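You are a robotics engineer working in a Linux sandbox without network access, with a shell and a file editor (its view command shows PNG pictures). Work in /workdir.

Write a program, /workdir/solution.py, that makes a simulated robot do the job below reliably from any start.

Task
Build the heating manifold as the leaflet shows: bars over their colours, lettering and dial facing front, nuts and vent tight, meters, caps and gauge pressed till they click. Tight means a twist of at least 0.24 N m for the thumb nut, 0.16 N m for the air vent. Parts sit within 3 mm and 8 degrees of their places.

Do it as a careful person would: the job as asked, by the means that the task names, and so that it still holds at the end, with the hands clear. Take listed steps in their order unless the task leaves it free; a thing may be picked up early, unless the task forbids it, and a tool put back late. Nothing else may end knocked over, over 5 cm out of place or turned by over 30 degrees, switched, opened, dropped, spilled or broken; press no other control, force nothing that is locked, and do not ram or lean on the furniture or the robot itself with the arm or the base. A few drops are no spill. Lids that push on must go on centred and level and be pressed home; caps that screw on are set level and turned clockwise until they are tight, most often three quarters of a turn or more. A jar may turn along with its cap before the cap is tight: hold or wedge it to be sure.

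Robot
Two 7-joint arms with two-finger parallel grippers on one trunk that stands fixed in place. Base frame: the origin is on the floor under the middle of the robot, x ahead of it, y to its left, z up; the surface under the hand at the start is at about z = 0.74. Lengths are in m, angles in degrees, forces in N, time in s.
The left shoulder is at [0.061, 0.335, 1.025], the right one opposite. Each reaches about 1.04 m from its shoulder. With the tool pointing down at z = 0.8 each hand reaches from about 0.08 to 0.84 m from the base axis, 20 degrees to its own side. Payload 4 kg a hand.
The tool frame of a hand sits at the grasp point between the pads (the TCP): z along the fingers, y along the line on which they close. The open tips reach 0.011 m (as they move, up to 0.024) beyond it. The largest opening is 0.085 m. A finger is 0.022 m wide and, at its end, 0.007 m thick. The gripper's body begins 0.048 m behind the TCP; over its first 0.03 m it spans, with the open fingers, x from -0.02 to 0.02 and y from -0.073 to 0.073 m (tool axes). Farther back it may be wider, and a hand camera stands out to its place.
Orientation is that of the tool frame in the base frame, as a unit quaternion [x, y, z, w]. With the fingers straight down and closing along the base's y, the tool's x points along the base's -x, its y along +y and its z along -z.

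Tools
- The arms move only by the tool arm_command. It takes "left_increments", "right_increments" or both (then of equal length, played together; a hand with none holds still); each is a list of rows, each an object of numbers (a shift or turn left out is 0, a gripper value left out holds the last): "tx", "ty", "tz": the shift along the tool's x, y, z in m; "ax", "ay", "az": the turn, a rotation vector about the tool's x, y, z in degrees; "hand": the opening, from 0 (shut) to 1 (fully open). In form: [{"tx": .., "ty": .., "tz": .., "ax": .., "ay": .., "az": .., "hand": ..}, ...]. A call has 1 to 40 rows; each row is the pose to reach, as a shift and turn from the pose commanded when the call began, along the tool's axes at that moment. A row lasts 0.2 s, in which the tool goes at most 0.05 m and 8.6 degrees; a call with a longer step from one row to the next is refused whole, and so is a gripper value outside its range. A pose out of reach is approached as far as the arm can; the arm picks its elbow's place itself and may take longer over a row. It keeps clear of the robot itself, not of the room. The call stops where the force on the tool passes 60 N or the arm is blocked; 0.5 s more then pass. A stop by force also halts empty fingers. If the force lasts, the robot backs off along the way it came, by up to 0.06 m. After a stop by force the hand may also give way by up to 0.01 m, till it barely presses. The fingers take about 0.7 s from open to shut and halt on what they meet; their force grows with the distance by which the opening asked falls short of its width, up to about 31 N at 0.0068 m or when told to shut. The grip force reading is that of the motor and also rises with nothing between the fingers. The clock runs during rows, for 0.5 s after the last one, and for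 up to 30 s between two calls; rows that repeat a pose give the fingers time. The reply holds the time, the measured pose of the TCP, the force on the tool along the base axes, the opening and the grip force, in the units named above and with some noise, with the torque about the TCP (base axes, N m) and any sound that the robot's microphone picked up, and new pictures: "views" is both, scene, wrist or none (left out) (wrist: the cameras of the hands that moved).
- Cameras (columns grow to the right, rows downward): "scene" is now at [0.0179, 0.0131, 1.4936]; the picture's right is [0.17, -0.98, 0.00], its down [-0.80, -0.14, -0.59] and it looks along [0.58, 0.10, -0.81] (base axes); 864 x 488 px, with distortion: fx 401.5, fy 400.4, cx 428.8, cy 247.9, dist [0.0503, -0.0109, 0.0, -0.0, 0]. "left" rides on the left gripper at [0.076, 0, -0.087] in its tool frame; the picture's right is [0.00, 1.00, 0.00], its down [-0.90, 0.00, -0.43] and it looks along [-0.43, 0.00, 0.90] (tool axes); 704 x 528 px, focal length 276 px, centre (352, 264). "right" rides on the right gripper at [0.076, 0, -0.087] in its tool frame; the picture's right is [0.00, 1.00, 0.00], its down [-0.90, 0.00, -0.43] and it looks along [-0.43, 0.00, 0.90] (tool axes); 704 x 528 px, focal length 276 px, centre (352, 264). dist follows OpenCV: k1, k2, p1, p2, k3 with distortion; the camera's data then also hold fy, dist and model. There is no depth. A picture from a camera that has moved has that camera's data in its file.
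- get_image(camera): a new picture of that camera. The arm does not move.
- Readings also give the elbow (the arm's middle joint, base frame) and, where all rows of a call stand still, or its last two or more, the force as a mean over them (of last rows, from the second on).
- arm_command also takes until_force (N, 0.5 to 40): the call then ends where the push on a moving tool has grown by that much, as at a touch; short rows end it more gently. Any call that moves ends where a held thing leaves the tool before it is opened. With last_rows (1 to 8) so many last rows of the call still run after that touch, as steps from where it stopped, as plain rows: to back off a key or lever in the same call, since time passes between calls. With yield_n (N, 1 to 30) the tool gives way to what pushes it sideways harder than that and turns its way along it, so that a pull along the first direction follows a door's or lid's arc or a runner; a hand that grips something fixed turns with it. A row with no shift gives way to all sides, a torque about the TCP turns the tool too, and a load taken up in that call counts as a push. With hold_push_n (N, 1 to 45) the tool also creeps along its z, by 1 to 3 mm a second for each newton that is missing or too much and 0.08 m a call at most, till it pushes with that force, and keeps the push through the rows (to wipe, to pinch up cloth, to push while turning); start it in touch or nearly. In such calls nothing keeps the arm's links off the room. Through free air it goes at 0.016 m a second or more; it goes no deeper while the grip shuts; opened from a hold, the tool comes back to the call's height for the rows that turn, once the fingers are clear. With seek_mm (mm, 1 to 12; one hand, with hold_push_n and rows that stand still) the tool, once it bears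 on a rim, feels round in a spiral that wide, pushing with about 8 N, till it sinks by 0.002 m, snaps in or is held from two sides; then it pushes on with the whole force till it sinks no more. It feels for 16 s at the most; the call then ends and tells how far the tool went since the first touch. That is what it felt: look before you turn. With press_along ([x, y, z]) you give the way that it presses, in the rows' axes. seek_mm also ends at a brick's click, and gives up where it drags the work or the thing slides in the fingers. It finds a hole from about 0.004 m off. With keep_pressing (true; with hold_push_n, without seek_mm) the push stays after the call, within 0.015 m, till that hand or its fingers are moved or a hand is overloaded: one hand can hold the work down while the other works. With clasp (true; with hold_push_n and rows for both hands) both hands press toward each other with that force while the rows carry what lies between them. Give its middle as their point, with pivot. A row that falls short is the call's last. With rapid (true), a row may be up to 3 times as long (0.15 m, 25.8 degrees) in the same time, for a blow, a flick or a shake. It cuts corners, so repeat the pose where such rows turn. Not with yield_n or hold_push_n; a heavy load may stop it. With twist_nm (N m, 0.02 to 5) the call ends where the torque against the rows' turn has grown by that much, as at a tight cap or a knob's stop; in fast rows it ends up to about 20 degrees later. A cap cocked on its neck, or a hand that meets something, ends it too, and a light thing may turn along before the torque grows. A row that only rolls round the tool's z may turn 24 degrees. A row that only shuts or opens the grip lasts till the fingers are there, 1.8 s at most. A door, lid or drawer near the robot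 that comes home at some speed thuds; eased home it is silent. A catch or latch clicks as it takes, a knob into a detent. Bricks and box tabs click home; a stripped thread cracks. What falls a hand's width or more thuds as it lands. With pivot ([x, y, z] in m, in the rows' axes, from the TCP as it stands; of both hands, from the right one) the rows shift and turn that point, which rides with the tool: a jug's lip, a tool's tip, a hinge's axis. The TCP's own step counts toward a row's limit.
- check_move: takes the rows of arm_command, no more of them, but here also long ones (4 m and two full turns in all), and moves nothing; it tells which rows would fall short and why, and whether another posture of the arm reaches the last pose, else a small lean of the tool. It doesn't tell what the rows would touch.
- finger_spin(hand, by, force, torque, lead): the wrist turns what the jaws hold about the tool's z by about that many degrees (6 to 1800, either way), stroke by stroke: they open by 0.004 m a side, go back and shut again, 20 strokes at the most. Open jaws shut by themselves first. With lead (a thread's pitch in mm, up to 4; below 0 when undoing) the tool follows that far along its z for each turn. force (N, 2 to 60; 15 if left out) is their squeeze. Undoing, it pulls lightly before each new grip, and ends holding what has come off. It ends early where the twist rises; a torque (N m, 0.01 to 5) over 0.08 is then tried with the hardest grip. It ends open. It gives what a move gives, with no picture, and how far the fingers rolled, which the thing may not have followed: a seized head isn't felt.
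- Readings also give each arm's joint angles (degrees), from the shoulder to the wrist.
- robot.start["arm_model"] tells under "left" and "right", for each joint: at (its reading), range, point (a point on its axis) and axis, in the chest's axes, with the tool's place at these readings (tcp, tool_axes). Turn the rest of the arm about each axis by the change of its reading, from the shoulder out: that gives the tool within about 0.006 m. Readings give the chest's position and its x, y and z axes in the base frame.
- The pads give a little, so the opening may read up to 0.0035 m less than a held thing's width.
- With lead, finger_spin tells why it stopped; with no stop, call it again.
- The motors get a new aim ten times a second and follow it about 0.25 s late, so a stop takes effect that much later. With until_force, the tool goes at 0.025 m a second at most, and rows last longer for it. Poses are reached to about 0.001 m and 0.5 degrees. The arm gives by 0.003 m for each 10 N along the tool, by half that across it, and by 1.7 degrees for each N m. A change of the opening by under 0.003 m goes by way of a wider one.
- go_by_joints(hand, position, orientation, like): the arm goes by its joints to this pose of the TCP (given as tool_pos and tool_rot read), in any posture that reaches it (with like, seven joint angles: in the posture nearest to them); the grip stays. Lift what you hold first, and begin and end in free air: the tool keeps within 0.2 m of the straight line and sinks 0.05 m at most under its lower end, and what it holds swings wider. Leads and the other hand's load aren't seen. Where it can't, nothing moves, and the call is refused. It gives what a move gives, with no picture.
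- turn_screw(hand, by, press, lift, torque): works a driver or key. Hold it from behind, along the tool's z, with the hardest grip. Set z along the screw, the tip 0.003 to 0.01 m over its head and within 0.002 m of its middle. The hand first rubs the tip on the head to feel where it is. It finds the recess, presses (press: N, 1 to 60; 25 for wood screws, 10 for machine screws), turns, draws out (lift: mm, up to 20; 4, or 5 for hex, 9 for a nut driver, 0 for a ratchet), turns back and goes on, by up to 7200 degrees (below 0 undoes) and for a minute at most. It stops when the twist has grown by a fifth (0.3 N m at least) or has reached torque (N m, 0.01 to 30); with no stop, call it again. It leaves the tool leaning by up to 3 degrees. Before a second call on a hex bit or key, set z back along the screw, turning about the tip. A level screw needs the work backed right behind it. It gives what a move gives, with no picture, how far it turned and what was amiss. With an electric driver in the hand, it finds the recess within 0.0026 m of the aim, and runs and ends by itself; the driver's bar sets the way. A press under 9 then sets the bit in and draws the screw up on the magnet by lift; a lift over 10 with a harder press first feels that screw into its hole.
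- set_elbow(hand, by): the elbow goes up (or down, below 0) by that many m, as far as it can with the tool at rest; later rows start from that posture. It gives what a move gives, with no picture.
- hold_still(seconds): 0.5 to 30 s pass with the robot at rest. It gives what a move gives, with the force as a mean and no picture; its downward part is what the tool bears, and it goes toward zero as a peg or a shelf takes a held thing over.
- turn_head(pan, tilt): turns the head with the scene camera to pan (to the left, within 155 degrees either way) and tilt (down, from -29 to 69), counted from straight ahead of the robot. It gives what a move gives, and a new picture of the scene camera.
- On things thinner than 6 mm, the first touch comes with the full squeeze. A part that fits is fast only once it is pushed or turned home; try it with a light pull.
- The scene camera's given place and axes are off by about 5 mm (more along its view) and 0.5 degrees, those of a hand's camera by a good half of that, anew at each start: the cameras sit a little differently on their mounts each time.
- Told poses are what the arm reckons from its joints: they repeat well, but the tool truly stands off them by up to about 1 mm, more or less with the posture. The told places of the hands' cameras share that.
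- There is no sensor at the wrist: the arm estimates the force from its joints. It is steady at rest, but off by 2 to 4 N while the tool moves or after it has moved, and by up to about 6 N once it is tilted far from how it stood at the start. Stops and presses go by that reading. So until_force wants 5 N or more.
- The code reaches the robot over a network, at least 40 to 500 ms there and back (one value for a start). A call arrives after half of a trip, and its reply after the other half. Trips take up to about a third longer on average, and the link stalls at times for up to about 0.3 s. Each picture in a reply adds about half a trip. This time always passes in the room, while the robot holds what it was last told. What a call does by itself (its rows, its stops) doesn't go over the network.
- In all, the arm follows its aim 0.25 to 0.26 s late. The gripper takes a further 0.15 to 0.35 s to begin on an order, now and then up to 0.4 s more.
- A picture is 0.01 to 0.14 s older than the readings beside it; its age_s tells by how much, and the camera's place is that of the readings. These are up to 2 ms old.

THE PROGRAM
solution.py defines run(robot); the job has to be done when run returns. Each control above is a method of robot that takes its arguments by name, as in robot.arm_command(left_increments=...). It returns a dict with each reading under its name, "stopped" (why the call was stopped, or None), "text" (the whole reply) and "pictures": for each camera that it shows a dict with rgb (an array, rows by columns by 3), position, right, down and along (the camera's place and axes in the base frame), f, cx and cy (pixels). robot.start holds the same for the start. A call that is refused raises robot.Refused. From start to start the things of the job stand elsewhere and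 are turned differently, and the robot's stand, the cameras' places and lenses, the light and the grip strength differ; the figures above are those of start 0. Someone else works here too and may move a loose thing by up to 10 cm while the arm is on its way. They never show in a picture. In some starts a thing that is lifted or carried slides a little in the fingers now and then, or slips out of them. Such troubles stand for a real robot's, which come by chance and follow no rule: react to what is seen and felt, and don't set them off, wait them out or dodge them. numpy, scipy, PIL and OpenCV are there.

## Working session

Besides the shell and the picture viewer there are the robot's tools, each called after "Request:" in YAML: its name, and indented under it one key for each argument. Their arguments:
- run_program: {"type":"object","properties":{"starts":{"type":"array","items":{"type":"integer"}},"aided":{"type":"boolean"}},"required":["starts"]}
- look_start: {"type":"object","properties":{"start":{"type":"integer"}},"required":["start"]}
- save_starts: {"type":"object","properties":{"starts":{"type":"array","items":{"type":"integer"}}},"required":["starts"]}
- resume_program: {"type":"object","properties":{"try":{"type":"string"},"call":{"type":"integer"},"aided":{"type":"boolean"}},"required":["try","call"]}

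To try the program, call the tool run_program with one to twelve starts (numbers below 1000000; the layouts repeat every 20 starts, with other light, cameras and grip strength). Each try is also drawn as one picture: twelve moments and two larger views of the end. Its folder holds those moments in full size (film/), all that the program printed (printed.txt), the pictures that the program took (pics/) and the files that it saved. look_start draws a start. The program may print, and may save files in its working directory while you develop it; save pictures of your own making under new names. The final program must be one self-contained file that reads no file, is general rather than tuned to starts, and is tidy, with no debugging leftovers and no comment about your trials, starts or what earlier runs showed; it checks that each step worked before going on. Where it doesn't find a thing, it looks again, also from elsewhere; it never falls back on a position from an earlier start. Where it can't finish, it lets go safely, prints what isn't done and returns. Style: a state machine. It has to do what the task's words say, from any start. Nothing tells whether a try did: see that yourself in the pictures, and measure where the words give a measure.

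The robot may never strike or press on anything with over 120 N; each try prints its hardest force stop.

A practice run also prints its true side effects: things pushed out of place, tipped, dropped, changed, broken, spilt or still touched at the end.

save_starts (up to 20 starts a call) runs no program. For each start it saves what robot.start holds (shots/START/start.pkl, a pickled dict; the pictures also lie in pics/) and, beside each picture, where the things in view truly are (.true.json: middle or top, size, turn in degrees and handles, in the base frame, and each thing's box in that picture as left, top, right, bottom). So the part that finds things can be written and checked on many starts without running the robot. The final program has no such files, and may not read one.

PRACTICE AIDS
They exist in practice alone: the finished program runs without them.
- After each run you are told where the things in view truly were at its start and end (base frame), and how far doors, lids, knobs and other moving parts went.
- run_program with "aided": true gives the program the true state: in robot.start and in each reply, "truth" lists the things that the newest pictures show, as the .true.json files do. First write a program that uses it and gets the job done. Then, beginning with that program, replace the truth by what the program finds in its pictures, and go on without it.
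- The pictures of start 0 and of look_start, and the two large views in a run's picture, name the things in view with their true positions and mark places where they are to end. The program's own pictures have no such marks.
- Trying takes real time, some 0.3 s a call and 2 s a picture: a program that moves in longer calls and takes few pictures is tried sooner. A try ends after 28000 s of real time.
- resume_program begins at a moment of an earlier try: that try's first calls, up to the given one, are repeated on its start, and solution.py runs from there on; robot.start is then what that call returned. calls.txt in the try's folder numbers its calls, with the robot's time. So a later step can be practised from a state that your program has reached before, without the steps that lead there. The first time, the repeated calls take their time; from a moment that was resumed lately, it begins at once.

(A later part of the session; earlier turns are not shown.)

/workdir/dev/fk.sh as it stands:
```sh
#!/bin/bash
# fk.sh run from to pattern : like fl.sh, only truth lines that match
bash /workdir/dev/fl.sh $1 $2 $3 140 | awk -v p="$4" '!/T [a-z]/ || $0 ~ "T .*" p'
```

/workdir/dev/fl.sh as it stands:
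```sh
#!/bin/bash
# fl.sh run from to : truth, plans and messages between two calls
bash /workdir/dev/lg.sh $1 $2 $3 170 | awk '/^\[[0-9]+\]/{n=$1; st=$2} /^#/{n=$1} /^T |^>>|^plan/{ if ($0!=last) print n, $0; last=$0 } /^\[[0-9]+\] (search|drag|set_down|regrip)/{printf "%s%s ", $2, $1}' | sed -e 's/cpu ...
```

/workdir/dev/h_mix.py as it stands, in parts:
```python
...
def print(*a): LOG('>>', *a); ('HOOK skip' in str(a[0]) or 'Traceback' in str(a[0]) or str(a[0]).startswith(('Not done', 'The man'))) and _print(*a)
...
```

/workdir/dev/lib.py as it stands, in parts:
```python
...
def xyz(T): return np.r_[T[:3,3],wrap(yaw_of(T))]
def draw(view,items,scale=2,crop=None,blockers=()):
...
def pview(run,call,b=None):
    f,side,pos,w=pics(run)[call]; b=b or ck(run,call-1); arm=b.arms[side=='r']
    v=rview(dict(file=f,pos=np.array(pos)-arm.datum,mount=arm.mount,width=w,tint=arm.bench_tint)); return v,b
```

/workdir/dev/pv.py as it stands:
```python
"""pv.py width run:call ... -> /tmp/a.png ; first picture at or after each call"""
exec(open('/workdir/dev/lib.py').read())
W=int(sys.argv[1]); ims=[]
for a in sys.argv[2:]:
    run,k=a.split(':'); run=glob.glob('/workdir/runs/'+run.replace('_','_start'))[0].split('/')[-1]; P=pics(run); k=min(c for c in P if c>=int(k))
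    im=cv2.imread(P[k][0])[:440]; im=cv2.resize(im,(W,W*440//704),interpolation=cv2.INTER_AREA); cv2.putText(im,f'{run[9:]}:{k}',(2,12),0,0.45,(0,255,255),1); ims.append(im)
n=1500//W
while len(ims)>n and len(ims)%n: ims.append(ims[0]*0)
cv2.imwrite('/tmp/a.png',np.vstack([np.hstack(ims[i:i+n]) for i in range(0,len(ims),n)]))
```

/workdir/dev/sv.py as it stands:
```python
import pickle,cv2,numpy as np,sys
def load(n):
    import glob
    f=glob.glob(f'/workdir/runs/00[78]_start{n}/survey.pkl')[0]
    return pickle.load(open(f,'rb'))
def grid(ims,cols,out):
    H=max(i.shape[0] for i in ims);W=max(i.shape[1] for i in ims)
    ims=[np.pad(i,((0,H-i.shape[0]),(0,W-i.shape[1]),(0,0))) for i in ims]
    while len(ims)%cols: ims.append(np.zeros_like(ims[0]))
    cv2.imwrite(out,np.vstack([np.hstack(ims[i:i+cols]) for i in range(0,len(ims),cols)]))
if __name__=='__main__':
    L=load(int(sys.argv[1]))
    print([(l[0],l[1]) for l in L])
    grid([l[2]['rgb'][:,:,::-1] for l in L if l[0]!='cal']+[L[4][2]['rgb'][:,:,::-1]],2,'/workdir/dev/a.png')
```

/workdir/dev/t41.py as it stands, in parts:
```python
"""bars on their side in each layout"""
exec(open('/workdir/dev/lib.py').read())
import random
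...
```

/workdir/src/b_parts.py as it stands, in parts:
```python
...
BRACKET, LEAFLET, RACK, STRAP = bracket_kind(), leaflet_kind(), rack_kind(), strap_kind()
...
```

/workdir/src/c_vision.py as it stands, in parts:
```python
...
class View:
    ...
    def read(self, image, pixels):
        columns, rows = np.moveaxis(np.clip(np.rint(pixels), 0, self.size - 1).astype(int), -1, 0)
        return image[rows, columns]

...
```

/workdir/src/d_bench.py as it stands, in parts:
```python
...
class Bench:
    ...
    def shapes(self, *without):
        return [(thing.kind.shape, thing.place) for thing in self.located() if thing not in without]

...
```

View /tmp/a.png

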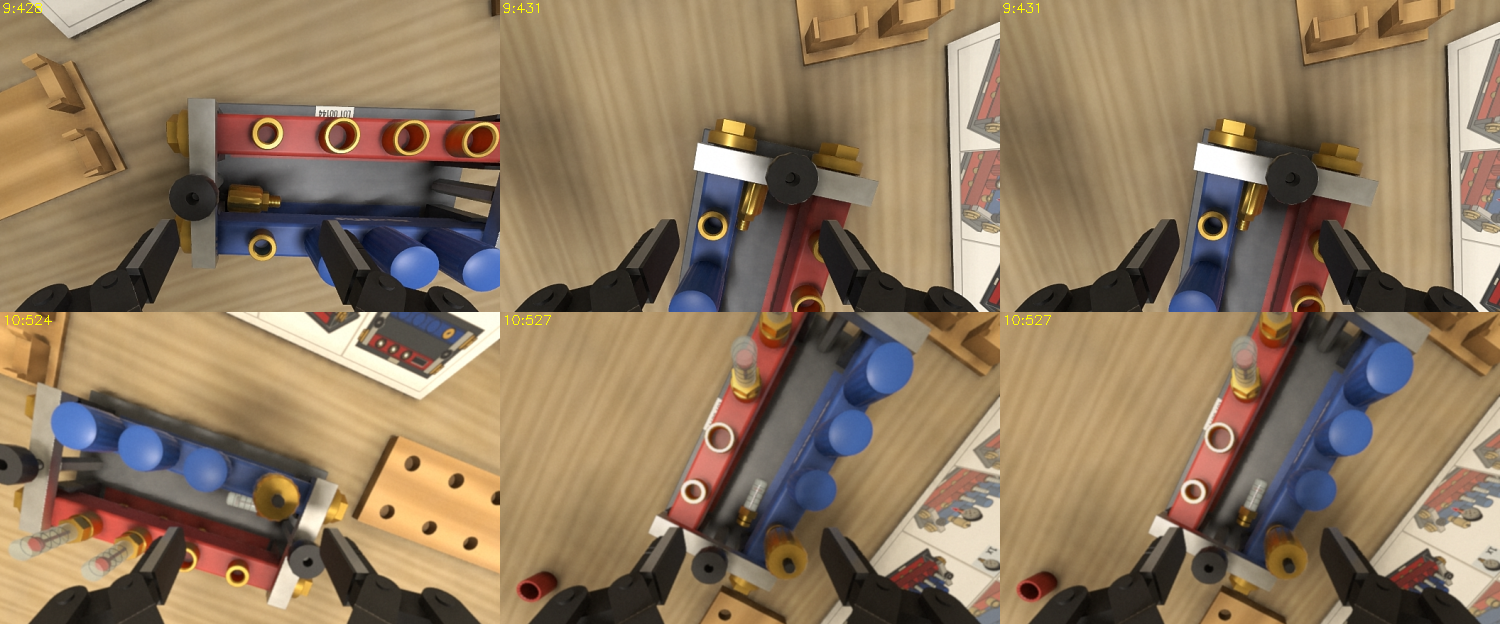

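```bash
cd /workdir && f(){ n=$(grep -n "HOOK skip $2" runs/034_start$1/log.txt | cut -d: -f1); head -n $n runs/034_start$1/log.txt | grep -n "^\[[0-9]*\] \(search\|examine\)\|>> \|T .*$3" | tail -$4 | cut -d: -f2- | tr -s ' ' | sed -e 's/\(search\|examine\).*/\1/' | tr '\n' '|' | cut -c1-1500; echo; echo; }; f 2 gauge gauge 30; f 11 gauge gauge 30; f 11 "thumb nut 2" nut 36; f 5 "strap 1" strap 30; f 3 "thumb nut 2" nut 40
```

```text
>> gauge: slip|[554] search|>> hunt 130 gauge s0.69 on its face [728, -240, 753] 4|[557] examine|>> hunt 30 gauge s0.42 on its face [727, -241, 758] 4|>> gauge: the fingers met something|>> gauge: the gauge on its back is not where it was|[578] search|>> hunt 130 gauge s0.08 on its face [725, -239, 763] 17|[582] search|>> hunt 130 gauge s0.60 on its face [723, -234, 758] 7|[587] examine|>> hunt 30 gauge s0.46 on its face [722, -239, 759] 17|>> gauge: the fingers met something|>> gauge: the gauge on its back is not where it was|[605] search|>> hunt 130 gauge s0.61 on its back [725, -238, 758] 8|[610] examine|>> hunt 30 gauge s0.06 on its face [724, -238, 760] 14|[617] search|>> hunt 130 gauge s0.00|[622] search|>> hunt 130 gauge s0.33 on its rim [710, -40, 822] 38|[626] search|>> hunt 130 gauge s0.00|[630] search|>> hunt 130 gauge s0.25 on its rim [653, -63, 843] 33|[634] search|>> hunt 130 gauge s0.20 on its other rim [655, -61, 832] 43|>> HOOK skip gauge not found|


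[401] examine|>> hunt 30 air vent s0.47 on its side [639, -272, 772] 7|>> meter 1: the meter is not where it was|[462] search|>> HOOK drop meter 2 [527.0, 87.0, 896.0]|>> meter 2: slip|>> HOOK drop collar 1 [487.0, -170.0, 840.0]|>> collar 1: slip|[536] search|>> HOOK drop gauge [686.0, -264.0, 832.0]|>> gauge: slip|[588] search|>> hunt 130 gauge s0.32 on its rim [698, -292, 786] 32|[593] search|>> hunt 130 gauge s0.00|[598] search|>> hunt 130 gauge s0.00|[602] search|>> hunt 130 gauge s0.00|[606] search|>> hunt 130 gauge s0.28 on its rim [585, -101, 791] 49|[610] search|>> hunt 130 gauge s0.19 on its other rim [586, 75, 771] 23|[614] search|>> hunt 130 gauge s0.00|[619] search|>> hunt 130 gauge s0.06 on its rim [627, -567, 765] 12|[626] search|>> hunt 130 gauge s0.15 on its other rim [507, -117, 819] 19|>> HOOK skip gauge not found|


>> HOOK drop thumb nut 2 [552.0, 24.0, 866.0]|>> thumb nut 2: slip|[137] search|>> hunt 130 thumb nut s0.32 on its side [552, 83, 759] 15|[141] search|>> hunt 130 thumb nut s0.37 on its side [504, 141, 778] 4|[146] examine|>> hunt 30 thumb nut s0.33 on its side [503, 134, 768] 8|[153] search|>> hunt 130 thumb nut s0.00|[158] search|>> hunt 130 thumb nut s0.37 on its side [636, -44, 803] 9|[165] examine|>> hunt 30 thumb nut s0.24 on its side [642, -14, 765] 14|[173] search|>> hunt 130 thumb nut s0.38 on its side [540, -54, 842] 19|[179] examine|>> hunt 30 thumb nut s0.36 on its side [521, -71, 829] 17|[188] search|>> hunt 130 thumb nut s0.53 on its side [647, 34, 750] 7|[193] examine|>> hunt 30 thumb nut s0.29 on its side [648, -8, 756] 9|[200] search|>> hunt 130 thumb nut s0.47 on its side [597, 172, 833] 22|[206] examine|>> hunt 30 thumb nut s0.27 on its side [594, 139, 764] 6|[212] search|>> hunt 130 thumb nut s0.49 askew [510, -91, 758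] 22|[219] examine|>> hunt 30 thumb nut s0.27 on its side [524, -71, 834] 10|[226] search|>> hunt 130 thumb nut s0.58 askew [492, 53, 764] 16|[235] examine|>> hunt 30 thumb nut s0.47 on its side [501, 66, 767] 8|>> thumb nut 2: the thumb nut on its side is not where it was|>> HOOK skip thumb nut 2 not found|


>> hunt 130 strap s0.34 on its side [553, 102, 782] 15|[80] examine|>> hunt 30 strap s0.38 on its side [552, 62, 763] 14|[86] search|>> hunt 130 strap s0.36 on its side [557, 124, 779] 16|[92] examine|>> hunt 30 strap s0.29 on its side [551, 84, 762] 15|[99] search|>> hunt 130 strap s0.31 on its side [551, 131, 812] 18|[105] search|>> hunt 130 strap s0.42 on its side [555, 67, 772] 20|[110] examine|>> hunt 30 strap s0.29 on its side [554, 64, 768] 25|[116] search|>> hunt 130 strap s0.23 on its side [571, 159, 786] 16|[122] search|>> hunt 130 strap s0.49 on its side [553, 37, 766] 12|[126] examine|>> hunt 30 strap s0.28 on its side [555, 14, 767] 24|[132] search|>> hunt 130 strap s0.50 on its side [794, 195, 770] 15|[138] examine|>> hunt 30 strap s0.40 on its side [797, 159, 758] 10|[144] search|>> hunt 130 strap s0.52 on its side [649, 85, 765] 25|[149] examine|>> hunt 30 strap s0.35 on its side [647, 66, 756] 18|[157] search|>> hunt 130 strap s0.00|>> HOOK skip strap 1 not found|


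 T thumb nut [284, 103, 853, -162, 179]| T thumb nut [284, 103, 847, -161, 179]| T thumb nut [278, 106, 847, -159, 173]|>> thumb nut 2: the fingers are 26 mm apart, and not on the part| T thumb nut [277, 110, 858, -159, 173]| T thumb nut [61, 91, 756, -14, 90]| T thumb nut [32, 98, 755, -14, 90]|>> thumb nut 2: the thumb nut is not where it was|>> thumb nut 2: the fingers are 8 mm apart, and not on the part|[292] search|>> hunt 130 thumb nut s0.44 on its side [308, 25, 760] 6|[296] examine|>> hunt 30 thumb nut s0.36 on its side [305, 28, 761] 7|[304] search|>> hunt 130 thumb nut s0.40 on its side [461, 76, 771] 0|[310] examine|>> hunt 30 thumb nut s0.32 on its side [431, 64, 772] 12|[316] search|>> hunt 130 thumb nut s0.43 on its side [343, 130, 761] 35|[322] examine|>> hunt 30 thumb nut s0.35 on its side [344, 129, 757] 24|[329] search|>> hunt 130 thumb nut s0.49 on its side [394, 202, 771] 5|[334] examine|>> hunt 30 thumb nut s0.24 on its side [392, 206, 765] 23|[339] search|>> hunt 130 thumb nut s0.66 on its side [351, 42, 783] 11|[345] examine|>> hunt 30 thumb nut s0.34 on its side [362, 50, 752] 12|[352] search|>> hunt 130 thumb nut s0.00|[358] search|>> hunt 130 thumb nut s0.58 on its side [431, 211, 768] 11|[362] examine|>> hunt 30 thumb nut s0.21 on its side [430, 209, 765] 16|[368] search|>> hunt 130 thumb nut s0.00|[375] search|>> hunt 130 thumb nut s0.00|>> HOOK skip thumb nut 2 not found|
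```

```bash
cd /workdir && bash dev/fk.sh 034_start3 215 292 "nut" | cut -c1-140 | tail -28; python3 dev/pv.py 500 034_2:559 034_2:563 034_2:589 034_11:589 034_11:592 034_11:139 034_11:141 034_5:77 034_5:80
```

```text
[221] plan left thumb nut [604,333,740,0,0] 180 lean 0  
#224 plan left thumb nut [609,330,740,-0,0] 180 lean -10  
[238] plan left thumb nut [429,387,740,-0,0] 195 lean -0  
#240 plan left thumb nut [429,387,740,0,0] 195 lean 0  
#243 T thumb nut [529,164,831,1,180]
#243 T thumb nut [428,387,749,-102,180]
#244 T thumb nut [429,387,771,-102,180]
[245] T thumb nut [284,102,878,-163,180]
[246] T thumb nut [288,100,865,-162,179]
#247 T thumb nut [288,100,843,-162,179]
[248] T thumb nut [288,100,831,-162,180]
#259 >> thumb nut 2: it does not sit as it should
[261] plan left thumb nut [287,97,827,-60,0] 135 lean 0  
#263 plan left thumb nut [291,97,827,-60,0] 135 lean 0  
#267 T thumb nut [288,101,853,-161,179]
[268] T thumb nut [285,102,872,-161,179]
[269] T thumb nut [284,103,853,-162,179]
#270 T thumb nut [284,103,847,-161,179]
#271 T thumb nut [278,106,847,-159,173]
#272 >> thumb nut 2: the fingers are 26 mm apart,and not on the part
#273 T thumb nut [277,110,858,-159,173]
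#274 T thumb nut [61,91,756,-14,90]
[275] T thumb nut [32,98,755,-14,90]
regrip[282] #288 >> thumb nut 2: the thumb nut is not where it was
#288 >> thumb nut 2: the fingers are 8 mm apart,and not on the part
```

View /tmp/a.png

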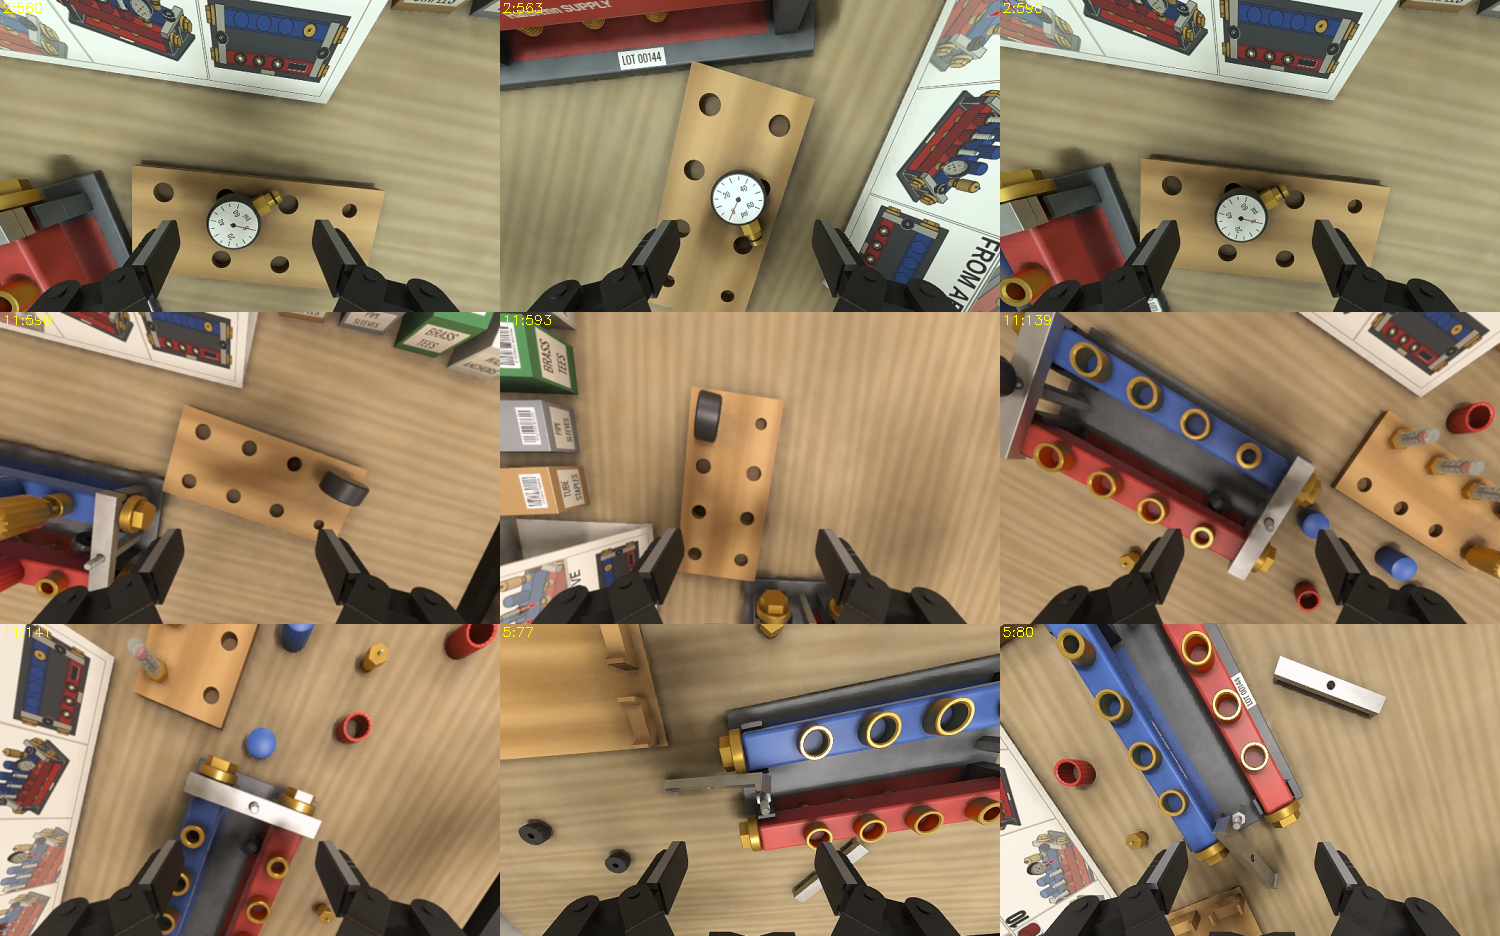

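```bash
cd /workdir && cat > /tmp/t52.py <<'E'
exec(open('/workdir/dev/lib.py').read())
ims=[]
for a in sys.argv[1:]:
    run,n=a.split(':'); run=run.replace('_','_start'); v,B=pview(run,int(n)); b=B.bench
    print(a,[(t.kind.name,xyz(t.place).round().tolist()) for t in b.things if t.kind in (RACK,) or t.holder is t],[t.kind.name for t in b.missing])
    ims.append(cv2.resize(draw(v,b.shapes(),2),(750,562)))
cv2.imwrite('/tmp/a.png',np.hstack(ims))
E
python3 /tmp/t52.py 034_2:560 034_11:590; bash dev/fk.sh 034_start2 535 582 "gauge|rack" | cut -c1-150; grep -n "rack\|Rack" runs/034_start2/log.txt | head
```

```text
034_2:560 [('rack', [757.0, -422.0, 740.0, -88.0])] []
034_11:590 [('rack', [693.0, -217.0, 740.0, -95.0])] []
[539] plan right gauge [791,-510,745,-88,0] 92 lean -20  
#542 plan right gauge [791,-510,745,-87,0] 92 lean -20  
#551 >> HOOK drop gauge [692,-232,831]
#551 >> gauge: slip
search[554] #557 >> hunt 130 gauge s0.69  on its face [728,-240,753] 4
#563 >> hunt 30 gauge s0.42  on its face [727,-241,758] 4
[563] plan right gauge on its back [718,-231,746,-46,4] 134 lean -0 RELAY gauge on its back[430,90,740,60,0] 
#569 plan right gauge on its back [718,-229,746,-51,4] 129 lean 0 RELAY gauge on its back[430,90,740,90,0] 
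#574 >> gauge: the fingers met something
[574] >> gauge: the gauge on its back is not where it was
search[578] #582 >> hunt 130 gauge s0.08  on its face [725,-239,763] 17
3:        T manifold bracket [570, -75, 789, 24, 0]
58:      bracket [569.7, -76.0, 740.0, 24.0, 0.0]
59:      rack [757.0, -421.8, 740.0, -88.2, 0.0]
109:     fit track d [0.5, 0.2, 0.1, -0.1, 0.0] at [570.1, -75.7, 740.1] q0.70
192:     fit track d [0.3, 0.1, 0.1, 0.1, 0.0] at [570.3, -75.4, 740.2] q0.60
226:     fit track d [-0.5, -0.5, -0.1, 0.0, 0.0] at [570.1, -76.1, 740.1] q0.71
275:     fit track d [0.4, 0.3, 0.2, -0.0, 0.0] at [570.3, -75.7, 740.3] q0.80
310:     fit track d [-0.8, -0.3, -0.2, -0.1, 0.0] at [569.7, -76.3, 740.1] q0.69
424:     fit track d [1.4, 0.2, -0.0, 0.1, 0.0] at [570.9, -75.5, 740.0] q0.63
459:     fit track d [0.2, 0.2, -0.5, 0.2, 0.0] at [552.7, -34.2, 781.5] q0.90
```

View /tmp/a.png

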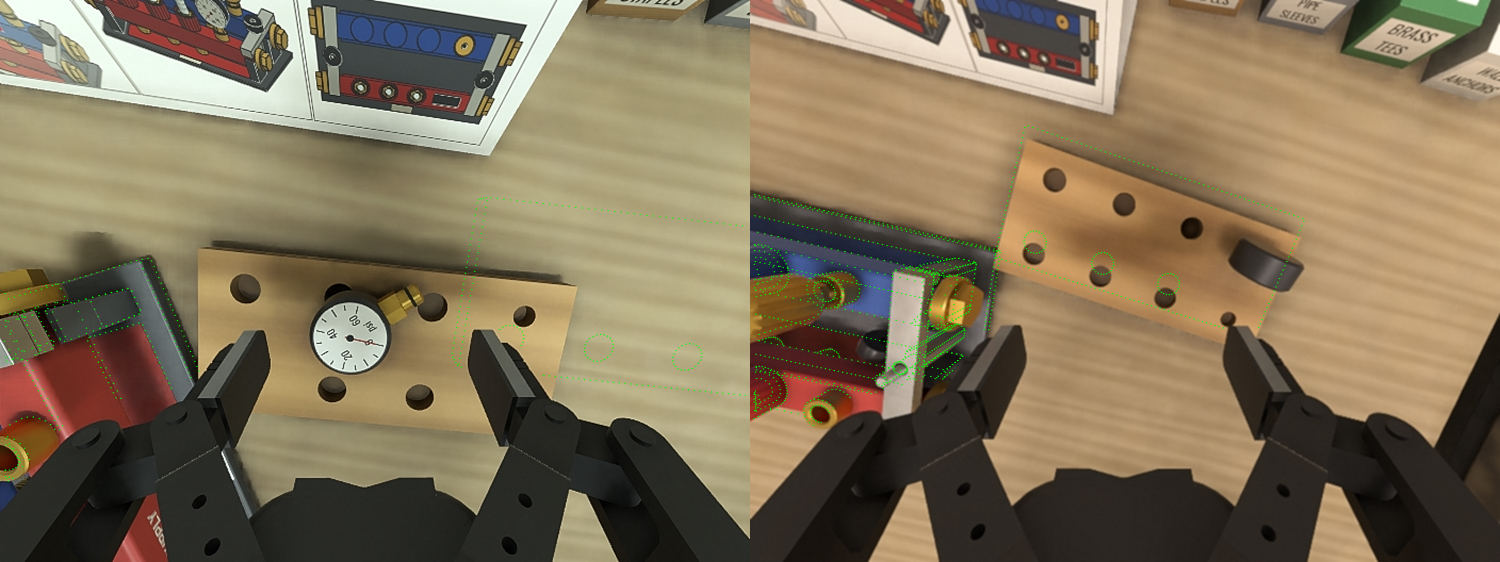

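```bash
cd /workdir; wc -l src/*; ls dev; ls | head -50
```

```text
   191 src/a_geom.py
   259 src/b_parts.py
   309 src/c_vision.py
   273 src/d_bench.py
   212 src/e_arm.py
   262 src/f_plan.py
   587 src/g_machine.py
  2093 total
a.png
b.png
ba.py
c.png
cal0.pkl
cal1.pkl
cal_0.pkl
cal_1.pkl
cal_10.pkl
cal_12.pkl
cal_14.pkl
cal_16.pkl
cal_19.pkl
cal_2.pkl
cal_3.pkl
cal_4.pkl
cal_5.pkl
cal_7.pkl
crop.py
ds.pk
ds.py
ds2.pk
ds2.py
ev.sh
evs.sh
fk.sh
fl.sh
geo.py
h1.py
h_drop.py
h_mix.py
klib.py
lg.sh
lib.py
m0.png
m1.png
m2.png
m3.png
m4.png
meas.py
mk.py
mlib.py
mont.py
pv.py
slides.py
sub.py
sv.py
t1.py
t10.py
t11.py
t12.py
t13.py
t14.py
t15.py
t16.py
t17.py
t18.py
t19.py
t2.py
t20.py
t21.py
t22.py
t23.py
t24.py
t25.py
t26.py
t27.py
t28.py
t29.py
t3.py
t32.py
t35.py
t36.py
t37.py
t39.py
t4.py
t41.py
t5.py
t6.py
t7.py
t8.py
t9.py
tab.py
tail.py
tl.sh
vis0.py
why.py
dev
pics
runs
shots
solution.py
src
src_v1
src_v2
src_v3
src_v4
src_v5
start0
```

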